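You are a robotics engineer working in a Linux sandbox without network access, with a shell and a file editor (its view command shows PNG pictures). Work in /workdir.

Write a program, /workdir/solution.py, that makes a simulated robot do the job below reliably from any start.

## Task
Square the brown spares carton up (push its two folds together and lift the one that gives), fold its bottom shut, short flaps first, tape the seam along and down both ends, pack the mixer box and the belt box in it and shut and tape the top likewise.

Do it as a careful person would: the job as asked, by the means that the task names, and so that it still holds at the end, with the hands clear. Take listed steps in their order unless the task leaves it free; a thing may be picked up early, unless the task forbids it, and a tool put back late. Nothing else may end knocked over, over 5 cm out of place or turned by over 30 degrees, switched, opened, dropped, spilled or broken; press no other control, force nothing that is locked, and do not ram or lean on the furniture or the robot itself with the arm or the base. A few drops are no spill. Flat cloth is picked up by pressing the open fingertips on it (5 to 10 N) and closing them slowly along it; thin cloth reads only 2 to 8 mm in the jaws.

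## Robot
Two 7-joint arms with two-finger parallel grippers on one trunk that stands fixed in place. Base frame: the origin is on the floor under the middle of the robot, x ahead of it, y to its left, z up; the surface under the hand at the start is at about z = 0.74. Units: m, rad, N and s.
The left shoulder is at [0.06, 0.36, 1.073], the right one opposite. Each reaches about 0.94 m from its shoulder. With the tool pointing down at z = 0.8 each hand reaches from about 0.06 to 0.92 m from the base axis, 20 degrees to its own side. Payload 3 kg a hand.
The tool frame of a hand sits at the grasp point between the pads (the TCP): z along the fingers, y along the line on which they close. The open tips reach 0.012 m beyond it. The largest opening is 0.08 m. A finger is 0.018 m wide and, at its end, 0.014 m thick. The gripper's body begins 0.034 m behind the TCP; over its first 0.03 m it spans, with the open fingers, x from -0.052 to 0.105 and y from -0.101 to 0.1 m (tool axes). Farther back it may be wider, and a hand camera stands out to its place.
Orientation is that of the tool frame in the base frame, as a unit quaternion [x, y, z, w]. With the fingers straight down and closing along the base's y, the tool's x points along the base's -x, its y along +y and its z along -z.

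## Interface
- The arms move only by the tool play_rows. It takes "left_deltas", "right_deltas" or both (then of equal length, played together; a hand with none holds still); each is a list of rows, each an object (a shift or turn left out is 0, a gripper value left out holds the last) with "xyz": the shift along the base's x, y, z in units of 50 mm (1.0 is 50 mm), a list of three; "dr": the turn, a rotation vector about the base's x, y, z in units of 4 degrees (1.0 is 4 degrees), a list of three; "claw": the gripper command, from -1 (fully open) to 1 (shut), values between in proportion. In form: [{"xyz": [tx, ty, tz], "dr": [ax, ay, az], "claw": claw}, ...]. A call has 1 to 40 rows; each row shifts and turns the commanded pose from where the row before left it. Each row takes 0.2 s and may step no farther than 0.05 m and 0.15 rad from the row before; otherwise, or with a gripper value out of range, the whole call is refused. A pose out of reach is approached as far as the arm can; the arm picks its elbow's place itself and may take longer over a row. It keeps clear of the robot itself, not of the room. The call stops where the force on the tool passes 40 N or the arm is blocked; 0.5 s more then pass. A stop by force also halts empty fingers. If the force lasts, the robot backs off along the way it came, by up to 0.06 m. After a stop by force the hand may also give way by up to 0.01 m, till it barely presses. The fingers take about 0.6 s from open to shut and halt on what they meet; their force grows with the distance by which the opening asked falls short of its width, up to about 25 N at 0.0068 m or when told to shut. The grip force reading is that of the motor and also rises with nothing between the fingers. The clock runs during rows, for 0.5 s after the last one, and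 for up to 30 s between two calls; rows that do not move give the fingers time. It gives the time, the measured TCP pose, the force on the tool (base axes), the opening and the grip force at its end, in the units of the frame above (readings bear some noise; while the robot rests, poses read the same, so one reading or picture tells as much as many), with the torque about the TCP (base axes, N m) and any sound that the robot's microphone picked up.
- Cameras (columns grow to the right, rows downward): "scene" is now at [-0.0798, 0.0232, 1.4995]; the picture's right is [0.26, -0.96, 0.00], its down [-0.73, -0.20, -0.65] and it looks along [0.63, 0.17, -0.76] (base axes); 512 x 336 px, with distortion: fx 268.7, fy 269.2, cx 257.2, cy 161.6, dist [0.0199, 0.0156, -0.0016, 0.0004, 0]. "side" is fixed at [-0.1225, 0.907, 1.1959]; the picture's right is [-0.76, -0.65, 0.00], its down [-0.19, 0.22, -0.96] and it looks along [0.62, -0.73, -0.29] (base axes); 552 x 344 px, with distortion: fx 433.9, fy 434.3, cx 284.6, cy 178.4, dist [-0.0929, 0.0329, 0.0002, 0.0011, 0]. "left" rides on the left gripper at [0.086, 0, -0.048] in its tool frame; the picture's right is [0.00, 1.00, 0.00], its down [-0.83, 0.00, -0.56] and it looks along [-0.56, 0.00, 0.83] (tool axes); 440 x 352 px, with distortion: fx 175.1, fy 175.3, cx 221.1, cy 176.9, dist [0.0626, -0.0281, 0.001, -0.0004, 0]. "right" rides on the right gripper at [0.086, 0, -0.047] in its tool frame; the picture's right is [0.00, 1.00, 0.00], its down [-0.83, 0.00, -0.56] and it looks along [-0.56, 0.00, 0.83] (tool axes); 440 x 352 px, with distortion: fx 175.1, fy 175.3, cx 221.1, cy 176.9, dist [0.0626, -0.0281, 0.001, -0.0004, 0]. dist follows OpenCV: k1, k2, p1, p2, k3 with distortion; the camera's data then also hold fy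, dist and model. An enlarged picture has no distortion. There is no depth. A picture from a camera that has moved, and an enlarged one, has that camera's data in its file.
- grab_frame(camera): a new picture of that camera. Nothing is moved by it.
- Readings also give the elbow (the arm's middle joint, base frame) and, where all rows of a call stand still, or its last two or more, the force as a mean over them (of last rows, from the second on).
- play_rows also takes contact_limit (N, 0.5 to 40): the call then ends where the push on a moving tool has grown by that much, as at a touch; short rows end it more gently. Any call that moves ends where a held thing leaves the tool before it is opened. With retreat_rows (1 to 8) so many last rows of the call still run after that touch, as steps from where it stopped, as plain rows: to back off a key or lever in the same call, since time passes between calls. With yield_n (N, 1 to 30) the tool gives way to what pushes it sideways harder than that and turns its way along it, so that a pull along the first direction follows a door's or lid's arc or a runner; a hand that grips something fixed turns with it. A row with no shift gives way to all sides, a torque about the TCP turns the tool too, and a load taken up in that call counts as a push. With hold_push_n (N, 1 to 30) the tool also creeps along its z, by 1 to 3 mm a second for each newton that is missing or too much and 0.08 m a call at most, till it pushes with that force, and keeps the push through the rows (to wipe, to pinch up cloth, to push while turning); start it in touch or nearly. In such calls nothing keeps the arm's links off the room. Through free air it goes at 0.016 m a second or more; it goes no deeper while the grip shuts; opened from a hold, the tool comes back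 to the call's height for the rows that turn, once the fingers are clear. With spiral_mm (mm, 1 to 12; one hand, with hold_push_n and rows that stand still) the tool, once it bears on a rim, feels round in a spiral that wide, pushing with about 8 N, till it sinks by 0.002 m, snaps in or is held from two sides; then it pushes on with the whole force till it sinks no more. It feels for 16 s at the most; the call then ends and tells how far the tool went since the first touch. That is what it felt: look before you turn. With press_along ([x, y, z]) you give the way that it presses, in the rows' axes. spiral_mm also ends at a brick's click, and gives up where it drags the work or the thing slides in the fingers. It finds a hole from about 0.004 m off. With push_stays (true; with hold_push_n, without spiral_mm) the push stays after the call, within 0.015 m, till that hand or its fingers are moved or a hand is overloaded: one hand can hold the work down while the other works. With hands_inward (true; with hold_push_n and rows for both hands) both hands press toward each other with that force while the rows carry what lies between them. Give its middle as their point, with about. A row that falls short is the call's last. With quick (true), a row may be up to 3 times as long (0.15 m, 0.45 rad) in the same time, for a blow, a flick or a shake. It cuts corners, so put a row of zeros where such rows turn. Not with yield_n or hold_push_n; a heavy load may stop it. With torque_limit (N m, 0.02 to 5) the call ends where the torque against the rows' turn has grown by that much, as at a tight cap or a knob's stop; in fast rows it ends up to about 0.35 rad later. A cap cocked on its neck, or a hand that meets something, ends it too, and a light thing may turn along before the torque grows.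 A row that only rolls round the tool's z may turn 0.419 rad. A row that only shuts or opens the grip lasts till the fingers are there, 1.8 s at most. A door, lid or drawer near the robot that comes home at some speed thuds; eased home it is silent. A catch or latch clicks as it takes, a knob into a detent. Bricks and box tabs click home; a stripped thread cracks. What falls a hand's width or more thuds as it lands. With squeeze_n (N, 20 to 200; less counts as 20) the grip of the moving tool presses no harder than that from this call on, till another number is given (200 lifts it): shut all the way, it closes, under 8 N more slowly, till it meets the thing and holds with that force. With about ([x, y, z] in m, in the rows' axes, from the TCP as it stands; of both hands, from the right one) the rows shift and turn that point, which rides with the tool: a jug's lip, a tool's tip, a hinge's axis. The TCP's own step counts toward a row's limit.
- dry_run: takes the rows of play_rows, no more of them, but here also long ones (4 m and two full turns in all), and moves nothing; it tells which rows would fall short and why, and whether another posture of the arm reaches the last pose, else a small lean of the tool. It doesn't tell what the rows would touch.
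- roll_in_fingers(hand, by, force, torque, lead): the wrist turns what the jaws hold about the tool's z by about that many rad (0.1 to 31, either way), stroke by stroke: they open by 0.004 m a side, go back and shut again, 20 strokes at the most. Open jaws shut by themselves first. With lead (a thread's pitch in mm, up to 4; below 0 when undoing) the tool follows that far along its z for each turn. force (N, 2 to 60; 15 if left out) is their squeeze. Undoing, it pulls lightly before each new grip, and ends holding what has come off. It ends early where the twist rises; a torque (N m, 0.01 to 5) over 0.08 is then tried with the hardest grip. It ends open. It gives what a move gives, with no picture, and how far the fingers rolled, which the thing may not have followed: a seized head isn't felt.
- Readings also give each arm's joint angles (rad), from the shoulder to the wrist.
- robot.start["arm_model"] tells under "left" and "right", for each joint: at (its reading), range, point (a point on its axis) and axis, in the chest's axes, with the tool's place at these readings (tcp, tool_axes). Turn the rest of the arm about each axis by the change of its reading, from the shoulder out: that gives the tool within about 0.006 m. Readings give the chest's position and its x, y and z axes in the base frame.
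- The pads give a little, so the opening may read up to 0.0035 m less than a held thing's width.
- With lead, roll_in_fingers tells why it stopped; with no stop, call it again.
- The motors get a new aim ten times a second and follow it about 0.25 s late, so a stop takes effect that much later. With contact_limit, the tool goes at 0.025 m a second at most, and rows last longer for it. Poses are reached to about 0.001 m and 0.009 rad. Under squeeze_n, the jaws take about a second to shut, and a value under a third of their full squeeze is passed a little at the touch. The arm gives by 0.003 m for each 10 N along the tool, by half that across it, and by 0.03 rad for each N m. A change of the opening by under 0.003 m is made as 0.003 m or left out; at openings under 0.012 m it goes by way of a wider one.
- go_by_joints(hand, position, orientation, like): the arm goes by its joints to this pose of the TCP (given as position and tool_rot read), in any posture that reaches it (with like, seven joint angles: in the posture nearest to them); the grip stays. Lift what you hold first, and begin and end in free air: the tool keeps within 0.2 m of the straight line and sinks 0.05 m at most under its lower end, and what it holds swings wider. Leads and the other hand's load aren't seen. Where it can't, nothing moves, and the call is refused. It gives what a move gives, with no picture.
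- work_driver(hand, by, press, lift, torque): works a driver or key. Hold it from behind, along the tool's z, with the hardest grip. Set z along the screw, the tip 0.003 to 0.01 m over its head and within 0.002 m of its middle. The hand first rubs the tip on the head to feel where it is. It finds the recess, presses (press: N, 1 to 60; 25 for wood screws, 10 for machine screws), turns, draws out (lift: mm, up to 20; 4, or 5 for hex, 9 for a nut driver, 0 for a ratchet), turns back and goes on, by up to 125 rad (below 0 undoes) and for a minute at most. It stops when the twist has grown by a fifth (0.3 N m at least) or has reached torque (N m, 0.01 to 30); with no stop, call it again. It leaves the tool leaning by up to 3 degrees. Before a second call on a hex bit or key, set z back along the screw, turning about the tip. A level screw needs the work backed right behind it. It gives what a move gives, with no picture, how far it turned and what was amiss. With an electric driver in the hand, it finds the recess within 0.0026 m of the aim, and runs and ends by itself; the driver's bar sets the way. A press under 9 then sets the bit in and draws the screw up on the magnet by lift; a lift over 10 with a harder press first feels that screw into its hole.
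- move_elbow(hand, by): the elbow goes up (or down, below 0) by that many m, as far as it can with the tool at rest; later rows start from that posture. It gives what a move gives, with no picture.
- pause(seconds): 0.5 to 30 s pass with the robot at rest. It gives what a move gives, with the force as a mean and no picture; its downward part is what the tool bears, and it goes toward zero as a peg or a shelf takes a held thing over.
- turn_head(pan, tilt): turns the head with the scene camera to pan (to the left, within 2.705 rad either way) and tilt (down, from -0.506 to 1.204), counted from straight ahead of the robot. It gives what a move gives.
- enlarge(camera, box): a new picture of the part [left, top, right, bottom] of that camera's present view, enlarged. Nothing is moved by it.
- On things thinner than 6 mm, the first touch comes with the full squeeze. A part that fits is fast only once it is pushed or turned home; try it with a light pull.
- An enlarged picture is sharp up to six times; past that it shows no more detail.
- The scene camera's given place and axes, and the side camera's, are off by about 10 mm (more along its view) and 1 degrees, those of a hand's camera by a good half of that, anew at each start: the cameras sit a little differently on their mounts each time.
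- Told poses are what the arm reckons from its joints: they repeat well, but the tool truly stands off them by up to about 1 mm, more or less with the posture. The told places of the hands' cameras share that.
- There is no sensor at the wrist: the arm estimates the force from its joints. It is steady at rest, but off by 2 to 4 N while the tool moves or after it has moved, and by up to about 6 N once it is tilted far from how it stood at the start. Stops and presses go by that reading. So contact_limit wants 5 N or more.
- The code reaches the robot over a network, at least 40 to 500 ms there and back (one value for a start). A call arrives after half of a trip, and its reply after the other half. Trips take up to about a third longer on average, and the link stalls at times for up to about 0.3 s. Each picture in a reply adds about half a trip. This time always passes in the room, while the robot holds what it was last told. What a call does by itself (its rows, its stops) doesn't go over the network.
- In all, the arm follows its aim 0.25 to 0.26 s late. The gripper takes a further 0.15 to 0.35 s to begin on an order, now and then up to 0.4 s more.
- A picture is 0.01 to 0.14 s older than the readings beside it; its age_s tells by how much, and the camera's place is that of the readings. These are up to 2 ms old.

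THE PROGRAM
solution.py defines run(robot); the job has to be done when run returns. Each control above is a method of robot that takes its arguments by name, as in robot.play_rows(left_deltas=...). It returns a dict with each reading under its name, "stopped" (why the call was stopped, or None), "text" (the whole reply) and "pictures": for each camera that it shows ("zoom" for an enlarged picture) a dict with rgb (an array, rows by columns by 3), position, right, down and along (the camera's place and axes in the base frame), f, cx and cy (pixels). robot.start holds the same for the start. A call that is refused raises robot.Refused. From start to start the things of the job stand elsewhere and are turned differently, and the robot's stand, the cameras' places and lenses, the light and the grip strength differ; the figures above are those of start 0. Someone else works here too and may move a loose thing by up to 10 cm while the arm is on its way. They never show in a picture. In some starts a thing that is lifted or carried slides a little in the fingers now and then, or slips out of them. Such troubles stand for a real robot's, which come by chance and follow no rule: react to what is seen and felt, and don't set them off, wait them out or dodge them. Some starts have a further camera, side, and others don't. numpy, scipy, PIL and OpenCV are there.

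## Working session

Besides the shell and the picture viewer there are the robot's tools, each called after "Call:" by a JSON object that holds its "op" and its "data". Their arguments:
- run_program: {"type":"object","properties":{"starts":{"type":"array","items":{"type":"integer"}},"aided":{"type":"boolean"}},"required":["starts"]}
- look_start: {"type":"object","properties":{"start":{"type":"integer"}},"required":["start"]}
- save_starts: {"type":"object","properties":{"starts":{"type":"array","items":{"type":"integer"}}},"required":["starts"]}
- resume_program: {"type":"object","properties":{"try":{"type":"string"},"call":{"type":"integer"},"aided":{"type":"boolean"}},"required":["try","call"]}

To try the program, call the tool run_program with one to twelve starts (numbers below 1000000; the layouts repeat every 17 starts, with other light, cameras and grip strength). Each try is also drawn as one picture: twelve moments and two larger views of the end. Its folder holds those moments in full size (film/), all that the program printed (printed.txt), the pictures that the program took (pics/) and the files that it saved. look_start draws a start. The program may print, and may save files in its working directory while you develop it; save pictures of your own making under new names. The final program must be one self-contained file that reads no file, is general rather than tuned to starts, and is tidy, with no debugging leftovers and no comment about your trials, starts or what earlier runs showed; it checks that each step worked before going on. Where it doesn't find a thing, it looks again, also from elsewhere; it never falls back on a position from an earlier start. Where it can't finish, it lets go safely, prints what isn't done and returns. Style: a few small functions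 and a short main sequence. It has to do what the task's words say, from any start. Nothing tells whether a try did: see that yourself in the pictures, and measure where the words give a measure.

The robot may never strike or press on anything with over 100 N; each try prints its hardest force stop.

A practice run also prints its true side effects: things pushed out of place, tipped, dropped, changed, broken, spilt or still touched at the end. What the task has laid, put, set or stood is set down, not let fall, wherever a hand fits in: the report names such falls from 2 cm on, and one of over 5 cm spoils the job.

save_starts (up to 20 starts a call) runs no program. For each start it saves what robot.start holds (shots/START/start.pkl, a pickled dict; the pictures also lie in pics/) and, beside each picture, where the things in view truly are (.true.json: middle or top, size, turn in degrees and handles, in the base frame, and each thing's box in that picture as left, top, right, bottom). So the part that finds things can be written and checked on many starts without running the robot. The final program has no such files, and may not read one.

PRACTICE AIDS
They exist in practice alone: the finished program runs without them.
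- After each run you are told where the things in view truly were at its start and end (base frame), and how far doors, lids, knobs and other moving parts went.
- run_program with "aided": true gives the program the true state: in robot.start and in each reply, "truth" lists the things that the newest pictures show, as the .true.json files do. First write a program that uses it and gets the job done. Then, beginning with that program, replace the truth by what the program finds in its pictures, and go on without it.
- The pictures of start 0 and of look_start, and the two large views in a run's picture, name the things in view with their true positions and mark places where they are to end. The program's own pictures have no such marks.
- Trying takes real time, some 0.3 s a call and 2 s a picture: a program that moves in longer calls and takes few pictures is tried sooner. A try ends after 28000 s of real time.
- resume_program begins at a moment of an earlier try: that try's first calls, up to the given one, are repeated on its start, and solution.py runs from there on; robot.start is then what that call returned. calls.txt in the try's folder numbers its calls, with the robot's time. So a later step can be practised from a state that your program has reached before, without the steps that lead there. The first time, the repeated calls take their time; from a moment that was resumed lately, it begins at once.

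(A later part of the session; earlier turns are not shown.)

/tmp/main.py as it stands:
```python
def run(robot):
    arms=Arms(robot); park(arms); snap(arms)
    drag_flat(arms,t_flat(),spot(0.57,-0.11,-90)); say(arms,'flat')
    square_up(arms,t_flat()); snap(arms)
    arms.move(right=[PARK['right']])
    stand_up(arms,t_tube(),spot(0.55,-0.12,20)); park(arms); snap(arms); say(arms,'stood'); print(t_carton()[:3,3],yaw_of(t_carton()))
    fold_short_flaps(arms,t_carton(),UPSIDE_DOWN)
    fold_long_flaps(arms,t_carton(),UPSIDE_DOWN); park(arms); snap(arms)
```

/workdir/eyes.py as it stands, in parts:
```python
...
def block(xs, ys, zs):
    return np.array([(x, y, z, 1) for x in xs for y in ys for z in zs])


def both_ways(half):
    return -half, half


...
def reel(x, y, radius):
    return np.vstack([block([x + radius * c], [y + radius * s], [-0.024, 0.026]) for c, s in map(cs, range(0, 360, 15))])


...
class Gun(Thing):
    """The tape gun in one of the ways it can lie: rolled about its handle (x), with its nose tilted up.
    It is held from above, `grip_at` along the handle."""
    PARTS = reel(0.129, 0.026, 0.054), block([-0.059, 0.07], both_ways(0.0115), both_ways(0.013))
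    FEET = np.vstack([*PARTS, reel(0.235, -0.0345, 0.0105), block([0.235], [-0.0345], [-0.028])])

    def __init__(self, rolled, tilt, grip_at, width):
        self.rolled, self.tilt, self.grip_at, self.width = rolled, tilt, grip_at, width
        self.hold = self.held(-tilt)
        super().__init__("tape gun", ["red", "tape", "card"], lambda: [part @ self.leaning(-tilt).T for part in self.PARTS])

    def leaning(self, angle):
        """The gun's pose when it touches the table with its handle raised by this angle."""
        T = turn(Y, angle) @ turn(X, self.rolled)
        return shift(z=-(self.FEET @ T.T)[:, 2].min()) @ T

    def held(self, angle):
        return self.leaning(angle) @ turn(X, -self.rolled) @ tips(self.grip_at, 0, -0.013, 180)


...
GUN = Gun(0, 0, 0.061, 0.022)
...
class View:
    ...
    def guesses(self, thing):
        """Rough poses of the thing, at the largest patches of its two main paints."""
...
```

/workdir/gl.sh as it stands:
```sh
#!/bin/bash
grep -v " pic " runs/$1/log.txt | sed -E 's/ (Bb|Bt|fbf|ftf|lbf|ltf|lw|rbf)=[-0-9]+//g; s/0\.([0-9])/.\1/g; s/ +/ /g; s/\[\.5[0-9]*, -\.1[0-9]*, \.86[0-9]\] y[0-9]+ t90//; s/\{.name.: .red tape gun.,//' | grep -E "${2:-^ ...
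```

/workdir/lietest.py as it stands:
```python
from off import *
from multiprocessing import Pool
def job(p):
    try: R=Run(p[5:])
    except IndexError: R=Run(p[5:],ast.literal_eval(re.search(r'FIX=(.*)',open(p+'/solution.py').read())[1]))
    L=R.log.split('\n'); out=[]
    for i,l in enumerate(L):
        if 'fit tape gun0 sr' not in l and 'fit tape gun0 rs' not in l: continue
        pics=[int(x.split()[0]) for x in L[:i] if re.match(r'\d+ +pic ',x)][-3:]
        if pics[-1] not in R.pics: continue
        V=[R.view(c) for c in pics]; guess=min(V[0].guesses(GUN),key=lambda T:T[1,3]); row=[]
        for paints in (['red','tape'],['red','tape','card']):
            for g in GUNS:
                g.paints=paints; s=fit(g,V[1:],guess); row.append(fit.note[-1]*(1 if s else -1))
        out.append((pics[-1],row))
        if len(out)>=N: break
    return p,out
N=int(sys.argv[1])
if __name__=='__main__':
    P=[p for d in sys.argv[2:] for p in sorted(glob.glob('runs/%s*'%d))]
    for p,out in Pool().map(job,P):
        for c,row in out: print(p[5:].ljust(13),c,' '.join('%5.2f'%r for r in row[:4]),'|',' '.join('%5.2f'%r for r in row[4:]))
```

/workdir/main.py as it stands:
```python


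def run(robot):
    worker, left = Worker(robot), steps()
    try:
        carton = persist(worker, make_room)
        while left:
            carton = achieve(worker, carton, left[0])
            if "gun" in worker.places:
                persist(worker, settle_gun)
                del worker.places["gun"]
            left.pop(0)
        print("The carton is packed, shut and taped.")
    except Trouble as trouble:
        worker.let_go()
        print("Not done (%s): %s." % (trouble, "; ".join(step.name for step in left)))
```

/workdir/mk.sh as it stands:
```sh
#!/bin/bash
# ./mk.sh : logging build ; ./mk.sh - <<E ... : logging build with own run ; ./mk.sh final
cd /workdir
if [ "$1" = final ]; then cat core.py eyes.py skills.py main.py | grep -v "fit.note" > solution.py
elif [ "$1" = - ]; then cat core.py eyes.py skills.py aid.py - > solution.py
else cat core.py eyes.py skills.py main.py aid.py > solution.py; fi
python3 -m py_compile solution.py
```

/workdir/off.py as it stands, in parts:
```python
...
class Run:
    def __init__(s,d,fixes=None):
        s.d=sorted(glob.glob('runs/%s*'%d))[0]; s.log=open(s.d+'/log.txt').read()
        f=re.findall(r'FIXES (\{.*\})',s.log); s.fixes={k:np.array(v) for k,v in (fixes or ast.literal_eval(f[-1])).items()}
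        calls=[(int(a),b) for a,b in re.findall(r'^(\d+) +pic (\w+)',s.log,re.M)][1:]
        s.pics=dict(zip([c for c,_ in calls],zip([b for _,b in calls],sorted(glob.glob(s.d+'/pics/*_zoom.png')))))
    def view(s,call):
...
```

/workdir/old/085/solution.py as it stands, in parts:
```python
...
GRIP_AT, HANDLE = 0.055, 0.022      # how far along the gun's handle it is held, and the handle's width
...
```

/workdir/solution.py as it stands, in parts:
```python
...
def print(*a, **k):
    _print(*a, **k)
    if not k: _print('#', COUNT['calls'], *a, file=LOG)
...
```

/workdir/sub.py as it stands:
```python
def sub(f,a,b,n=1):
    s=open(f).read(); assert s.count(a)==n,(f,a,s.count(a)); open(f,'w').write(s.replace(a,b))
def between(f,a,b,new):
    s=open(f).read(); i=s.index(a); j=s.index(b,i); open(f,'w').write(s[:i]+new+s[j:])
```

```bash
cd /workdir && ./gl.sh 099_start52 | cut -c1-140
```

```text
 fit tape gun0 sr OK [ .534 -.473] 1.3 [] (356, .93, .0, 17751, .59) err(.9 -1.9 .3)
 fit tape gun-180 sr OK [ .533 -.466] 3.1 [] (225, .61, .025, 14890, .36) err(.8 4.8 2.1)
 fit tape gun0 sr OK [ .534 -.473] 1.2 [] (353, .91, .0, 17782, .58) err(.9 -1.8 .2)
 fit tape gun-180 sr OK [ .533 -.467] 3.4 [] (230, .63, .024, 14995, .37) err(1.0 4.0 2.4)
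 fit tape gun-90 sr OK [ .523 -.472] 28.8 [] (225, .62, .028, 15686, .33) err(-1.0 .9 18.8)
13 grip:156 t409 R[ .595 -.461 .768] F[-1 -1 -1] g22.1 | GUN h[63 0 -1] sag.3 tw-.1  
17 grip:156 t426 L[ .517 -.338 1.049] F[-3 -1 -1] g34.0 | GUN h[63 0 -1] sag.2 tw.1  
22 grip:156 t438 R[ .529 -.358 .983] F[ 0 -1 -2] g34.0 |  
27 set_down:167 t451 R[ .52 -.458 .762] F[-2 1 -3] g34.0 |  STOP in row 2 (right hand): the force on the tool changed by as much as was aske
--- laid as 90  'centre': [.586, -.481, .786], 'size': [.307, .125, .058], 'yaw': -2.0, 'tilt': 90, 'foot_top_z': [.706, .865], 'handles': [
 fit tape gun90 sr OK [ .501 -.455] -18.5 [] (252, .71, .024, 11417, .47) err(1.2 -4.7 1.5)
42 grip:156 t473 R[ .52 -.456 .76 ] F[-2 0 -2] g34.0 |  
43 turn_gun_over:943 t475 R[ .523 -.429 .82 ] F[-1 0 -2] g.0 |  STOP in row 6 (right hand): the held thing left the tool; the commanded pose
# 43 Trouble: stopped in row 6 (right hand): the held thing left the tool; the commanded pose is now the measured one
 fit tape gun90 sr OK [ .506 -.441] -23.1 [] (240, .7, .01, 11586, .44) err(1.7 -4.3 .9)
56 grip:156 t493 R[ .525 -.449 .759] F[-2 0 -1] g34.0 |  
59 grip:156 t506 L[ .524 -.349 1.047] F[-3 1 -3] g34.0 |  
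64 grip:156 t518 R[ .543 -.382 .941] F[-1 -4 -4] g22.1 | GUN h[64 2 1] sag.7 tw-1.3  
69 set_down:167 t534 R[ .594 -.462 .77 ] F[ 0 0 -5] g22.1 | GUN h[62 0 1] sag.8 tw.2  STOP in row 2 (right hand): the force on the tool chan
 fit tape gun0 sr OK [ .534 -.474] 1.9 [] (364, .94, .0, 17919, .6) err(1.6 -2.4 -.1)
--- settled  'centre': [.621, -.438, .769], 'size': [.307, .125, .058], 'yaw': 11.0, 'tilt': 0, 'foot_top_z': [.74, .798], 'handles': [[.532
 fit tape gun0 sr OK [ .534 -.474] 1.9 [] (360, .93, .0, 17904, .59) err(1.6 -2.6 -.1)
84 grip:156 t554 R[ .593 -.462 .768] F[-2 0 1] g22.1 | GUN h[61 0 -2] sag.1 tw-.1  
88 grip:156 t572 L[ .516 -.337 1.05 ] F[-2 1 -3] g34.0 | GUN h[63 0 -1] sag-.6 tw.0  
93 grip:156 t583 R[ .529 -.358 .983] F[ 0 -1 -3] g34.0 |  
98 set_down:167 t598 R[ .515 -.442 .78 ] F[-2 1 -3] g34.0 |  STOP in row 2 (right hand): the force on the tool changed by as much as was ask
--- laid as -90  'centre': [.573, -.49, .789], 'size': [.307, .125, .058], 'yaw': -4.0, 'tilt': 90, 'foot_top_z': [.676, .903], 'handles': [
 fit tape gun-90 sr OK [ .499 -.434] -39.0 [] (186, .63, .0, 12973, .3) err(1.2 -4.5 1.0)
110 grip:156 t620 R[ .514 -.446 .778] F[-1 0 0] g34.0 |  
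113 grip:156 t634 L[ .523 -.349 1.046] F[-3 -1 -2] g34.0 |  
118 grip:156 t645 R[ .543 -.382 .941] F[ 1 0 -4] g22.1 | GUN h[62 0 0] sag.4 tw.2  
123 set_down:167 t662 R[ .595 -.463 .769] F[-2 0 -3] g22.1 | GUN h[62 0 0] sag.2 tw.5  STOP in row 2 (right hand): the force on the tool cha
 fit tape gun0 sr OK [ .535 -.475] 11.1 [] (364, .95, .0, 17922, .6) err(1.2 -2.0 .1)
 fit tape gun-180 sr OK [ .535 -.472] 32.7 [] (226, .61, .023, 15299, .36) err(2.1 .3 21.7)
--- settled  'centre': [.622, -.439, .769], 'size': [.307, .125, .058], 'yaw': 11.0, 'tilt': 0, 'foot_top_z': [.74, .798], 'handles': [[.533
```

```bash
cd /workdir; python3 lietest.py 9 099 | cut -d'|' -f2 > /tmp/a; cp eyes.py /tmp/eyes0.py; python3 - <<'E'
from sub import sub
sub('eyes.py','PARTS = reel(0.129, 0.026, 0.054), block([-0.059, 0.07], both_ways(0.0115), both_ways(0.013))',
 'HANDLE = [block([-0.059, 0.07], both_ways(y), both_ways(z)) for y, z in ((0.011, 0.012), (0.007, 0.017))]\n    PARTS = reel(0.129, 0.026, 0.054), np.vstack(HANDLE)')
E
python3 lietest.py 9 099 | cut -d'|' -f2 | paste /tmp/a -; python3 picktest.py 091 096 | tail -2
```

```text
47 rms [[14.6, 14.5, 14.4], [5.0, 1.0, 0.3], [1.6, 1.2, 0.4], [1.6, 2.0, 0.3], [1.3, 1.1, 0.4], [1.2, 1.3, 0.4]]
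max [[99.0, 99.0, 99.0], [11.6, 1.9, 0.8], [3.1, 2.8, 1.0], [3.3, 3.7, 0.8], [2.7, 2.0, 0.9], [2.8, 2.8, 1.0]]multiprocessing.pool.RemoteTraceback: 
"""
Traceback (most recent call last):
  File "/workdir/lietest.py", line 11, in job
    V=[R.view(c) for c in pics]; guess=min(V[0].guesses(GUN),key=lambda T:T[1,3]); row=[]
                                       ~~~^^^^^^^^^^^^^^^^^^^^^^^^^^^^^^^^^^^^^^^
ValueError: min() iterable argument is empty
"""

The above exception was the direct cause of the following exception:

Traceback (most recent call last):
  File "/workdir/lietest.py", line 21, in <module>
    for p,out in Pool().map(job,P):
                 ~~~~~~~~~~^^^^^^^
ValueError: min() iterable argument is empty
multiprocessing.pool.RemoteTraceback: 
"""
Traceback (most recent call last):
  File "/workdir/lietest.py", line 11, in job
    V=[R.view(c) for c in pics]; guess=min(V[0].guesses(GUN),key=lambda T:T[1,3]); row=[]
                                       ~~~^^^^^^^^^^^^^^^^^^^^^^^^^^^^^^^^^^^^^^^
ValueError: min() iterable argument is empty
"""

The above exception was the direct cause of the following exception:

Traceback (most recent call last):
  File "/workdir/lietest.py", line 21, in <module>
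    for p,out in Pool().map(job,P):
                 ~~~~~~~~~~^^^^^^^
ValueError: min() iterable argument is empty
```

```bash
cd /workdir && sed -i 's/guess=min(V\[0\].guesses(GUN),key=lambda T:T\[1,3\])/guess=min(V[1].guesses(GUN),key=lambda T:T[1,3])/' lietest.py; python3 lietest.py 9 099 | cut -d'|' -f2 > /tmp/b; cp eyes.py /tmp/eyes1.py; cp /tmp/eyes0.py eyes.py; python3 lietest.py 9 099 | cut -d'|' -f2 | paste - /tmp/b; cp /tmp/eyes1.py eyes.py; ./gl.sh 099_start52 "fit tape gun-90" | sed -n 7,9p
```

```text
 -0.30 -0.16 -0.30 -0.15	 -0.25 -0.17 -0.31 -0.15
 -0.30 -0.18 -0.32 -0.14	 -0.27 -0.18 -0.33 -0.15
 -0.24 -0.29 -0.41  0.44	 -0.20 -0.29 -0.41  0.57
 -0.06 -0.16 -0.12 -0.12	 -0.13 -0.10 -0.22 -0.12
 -0.24 -0.28 -0.40 -0.39	 -0.18 -0.17  0.50  0.59
 -0.05 -0.04 -0.13 -0.08	 -0.18 -0.16 -0.25 -0.31
 -0.35 -0.20 -0.32 -0.17	 -0.24 -0.14 -0.32 -0.18
 -0.31 -0.15 -0.33 -0.15	 -0.26 -0.18 -0.33 -0.15
 -0.14 -0.13 -0.15 -0.22	 -0.09 -0.09  0.25 -0.16
 fit tape gun-90 sr NO [ .522 -.473] 29.6 [] (215, .59, .029, 15699, .31) err(-1.6 .5 18.6)
 fit tape gun-90 sr NO [ .521 -.474] 29.3 [] (202, .56, .03, 15694, .29) err(-11.5 .5 18.3)
 fit tape gun-90 sr OK [ .499 -.434] -39.0 [] (186, .63, .0, 12973, .3) err(1.2 -4.5 1.0)
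```

```bash
cd /workdir && python3 - <<'E'
from sub import sub
sub('lietest.py',"guess=min(V[1].guesses(GUN),key=lambda T:T[1,3])","guess=next((T for T in V[0].guesses(GUN) if T[1,3]<-.25),None) if V[0].camera=='scene' and V[1].camera=='scene' else None\n        if guess is None: continue\n        pass")
E
python3 lietest.py 12 099 | sed 's/.*start52 *//; s/ .*|//' > /tmp/b; cp /tmp/eyes0.py eyes.py; python3 lietest.py 12 099 | sed 's/.*start52 *//; s/ .*|//' | paste - /tmp/b; cp /tmp/eyes1.py eyes.py
```

```text
6 -0.30 -0.17 -0.30 -0.18	6 -0.25 -0.17 -0.30 -0.18
9 -0.31 -0.15 -0.34 -0.20	9 -0.28 -0.15 -0.35 -0.20
36 -0.06 -0.05 -0.13 -0.18	36 -0.07 -0.07 -0.10 -0.18
80 -0.31 -0.14 -0.32 -0.20	80 -0.26 -0.14 -0.33 -0.18
106 -0.08 -0.06 -0.04 -0.07	106 -0.07 -0.05 -0.04 -0.19
```

```bash
cd /workdir && ls runs/099_start52/pics/*.png | xargs -n1 basename | head -50 | tr '\n' ' '; grep " pic " runs/099_start52/log.txt | awk '{printf "%s:%s ",$1,$3}'
```

```text
211_zoom.png 214_scene.png 215_zoom.png 216_zoom.png 217_zoom.png 218_zoom.png 219_zoom.png 220_zoom.png 222_zoom.png 247_zoom.png 248_zoom.png 249_zoom.png 250_zoom.png 251_zoom.png 253_zoom.png 262_zoom.png 263_zoom.png 264_zoom.png 265_zoom.png 266_zoom.png 268_zoom.png 291_zoom.png 292_zoom.png 293_zoom.png 294_zoom.png 295_zoom.png 296_zoom.png 298_zoom.png 322_zoom.png 323_zoom.png 324_zoom.png 327_zoom.png 350_zoom.png 351_zoom.png 352_zoom.png 3:scene 4:scene 5:scene 6:right 7:scene 8:scene 9:right 11:right 34:scene 35:scene 36:right 37:scene 38:right 40:right 48:scene 49:scene 50:right 51:scene 52:right 54:right 75:scene 76:scene 77:right 78:scene 79:scene 80:right 82:right 104:scene 105:scene 106:right 108:right 130:scene 131:scene 132:right 
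```

```bash
cd /workdir && python3 - <<'E'
from sub import sub
sub('off.py',"sorted(glob.glob(s.d+'/pics/*_zoom.png')))))","[f for f in sorted(glob.glob(s.d+'/pics/*_zoom.png')) if f>sorted(glob.glob(s.d+'/pics/*_scene.png'))[-1]])))")
sub('lietest.py',"guess=next((T for T in V[0].guesses(GUN) if T[1,3]<-.25),None) if V[0].camera=='scene' and V[1].camera=='scene' else None","W=V[0] if V[0].camera=='scene' else W; guess=next((T for T in W.guesses(GUN) if T[1,3]<-.3),None)")
E
python3 lietest.py 12 099 | sed 's/.*start52 *//; s/ .*|//' > /tmp/b; cp /tmp/eyes0.py eyes.py; python3 lietest.py 12 099 | sed 's/.*start52 *//; s/ .*|//' | paste - /tmp/b; cp /tmp/eyes1.py eyes.py
```

```text
6  0.59  0.36 -0.30 -0.17	6  0.58  0.35 -0.30 -0.18
9  0.58  0.37  0.33 -0.17	9  0.59  0.36  0.32 -0.18
36 -0.25 -0.20  0.44  0.39	36 -0.15 -0.20  0.61  0.59
38 -0.16 -0.16 -0.36  0.47	38 -0.22 -0.20 -0.35  0.58
50 -0.18 -0.21  0.49  0.44	50 -0.18 -0.20  0.60  0.57
52 -0.24 -0.14 -0.31  0.44	52 -0.20 -0.15  0.40  0.53
77  0.60 -0.34 -0.31 -0.12	77  0.60 -0.33  0.32 -0.20
80  0.59 -0.35 -0.29 -0.16	80  0.59  0.37  0.31 -0.18
106 -0.12 -0.17  0.30 -0.24	106 -0.10 -0.18  0.43  0.39
132  0.60  0.36 -0.29 -0.15	132  0.58 -0.35 -0.30 -0.18
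```

```bash
cd /workdir && ./mk.sh final && mkdir -p old/100 && cp core.py eyes.py skills.py main.py solution.py old/100/ && python3 -m pyflakes solution.py 2>/dev/null; python3 - <<'E'
import ast,re,collections
s=open('solution.py').read(); t=ast.parse(s)
names=[n.name for n in ast.walk(t) if isinstance(n,(ast.FunctionDef,ast.ClassDef))]+[x.id for n in t.body if isinstance(n,ast.Assign) for tg in n.targets for x in ast.walk(tg) if isinstance(x,ast.Name)]
print([n for n in names if len(re.findall(r'\b'+n+r'\b',s))<2], len(s.split('\n')), max(map(len,s.split('\n'))))
E
```

```text
['run'] 1073 137
```

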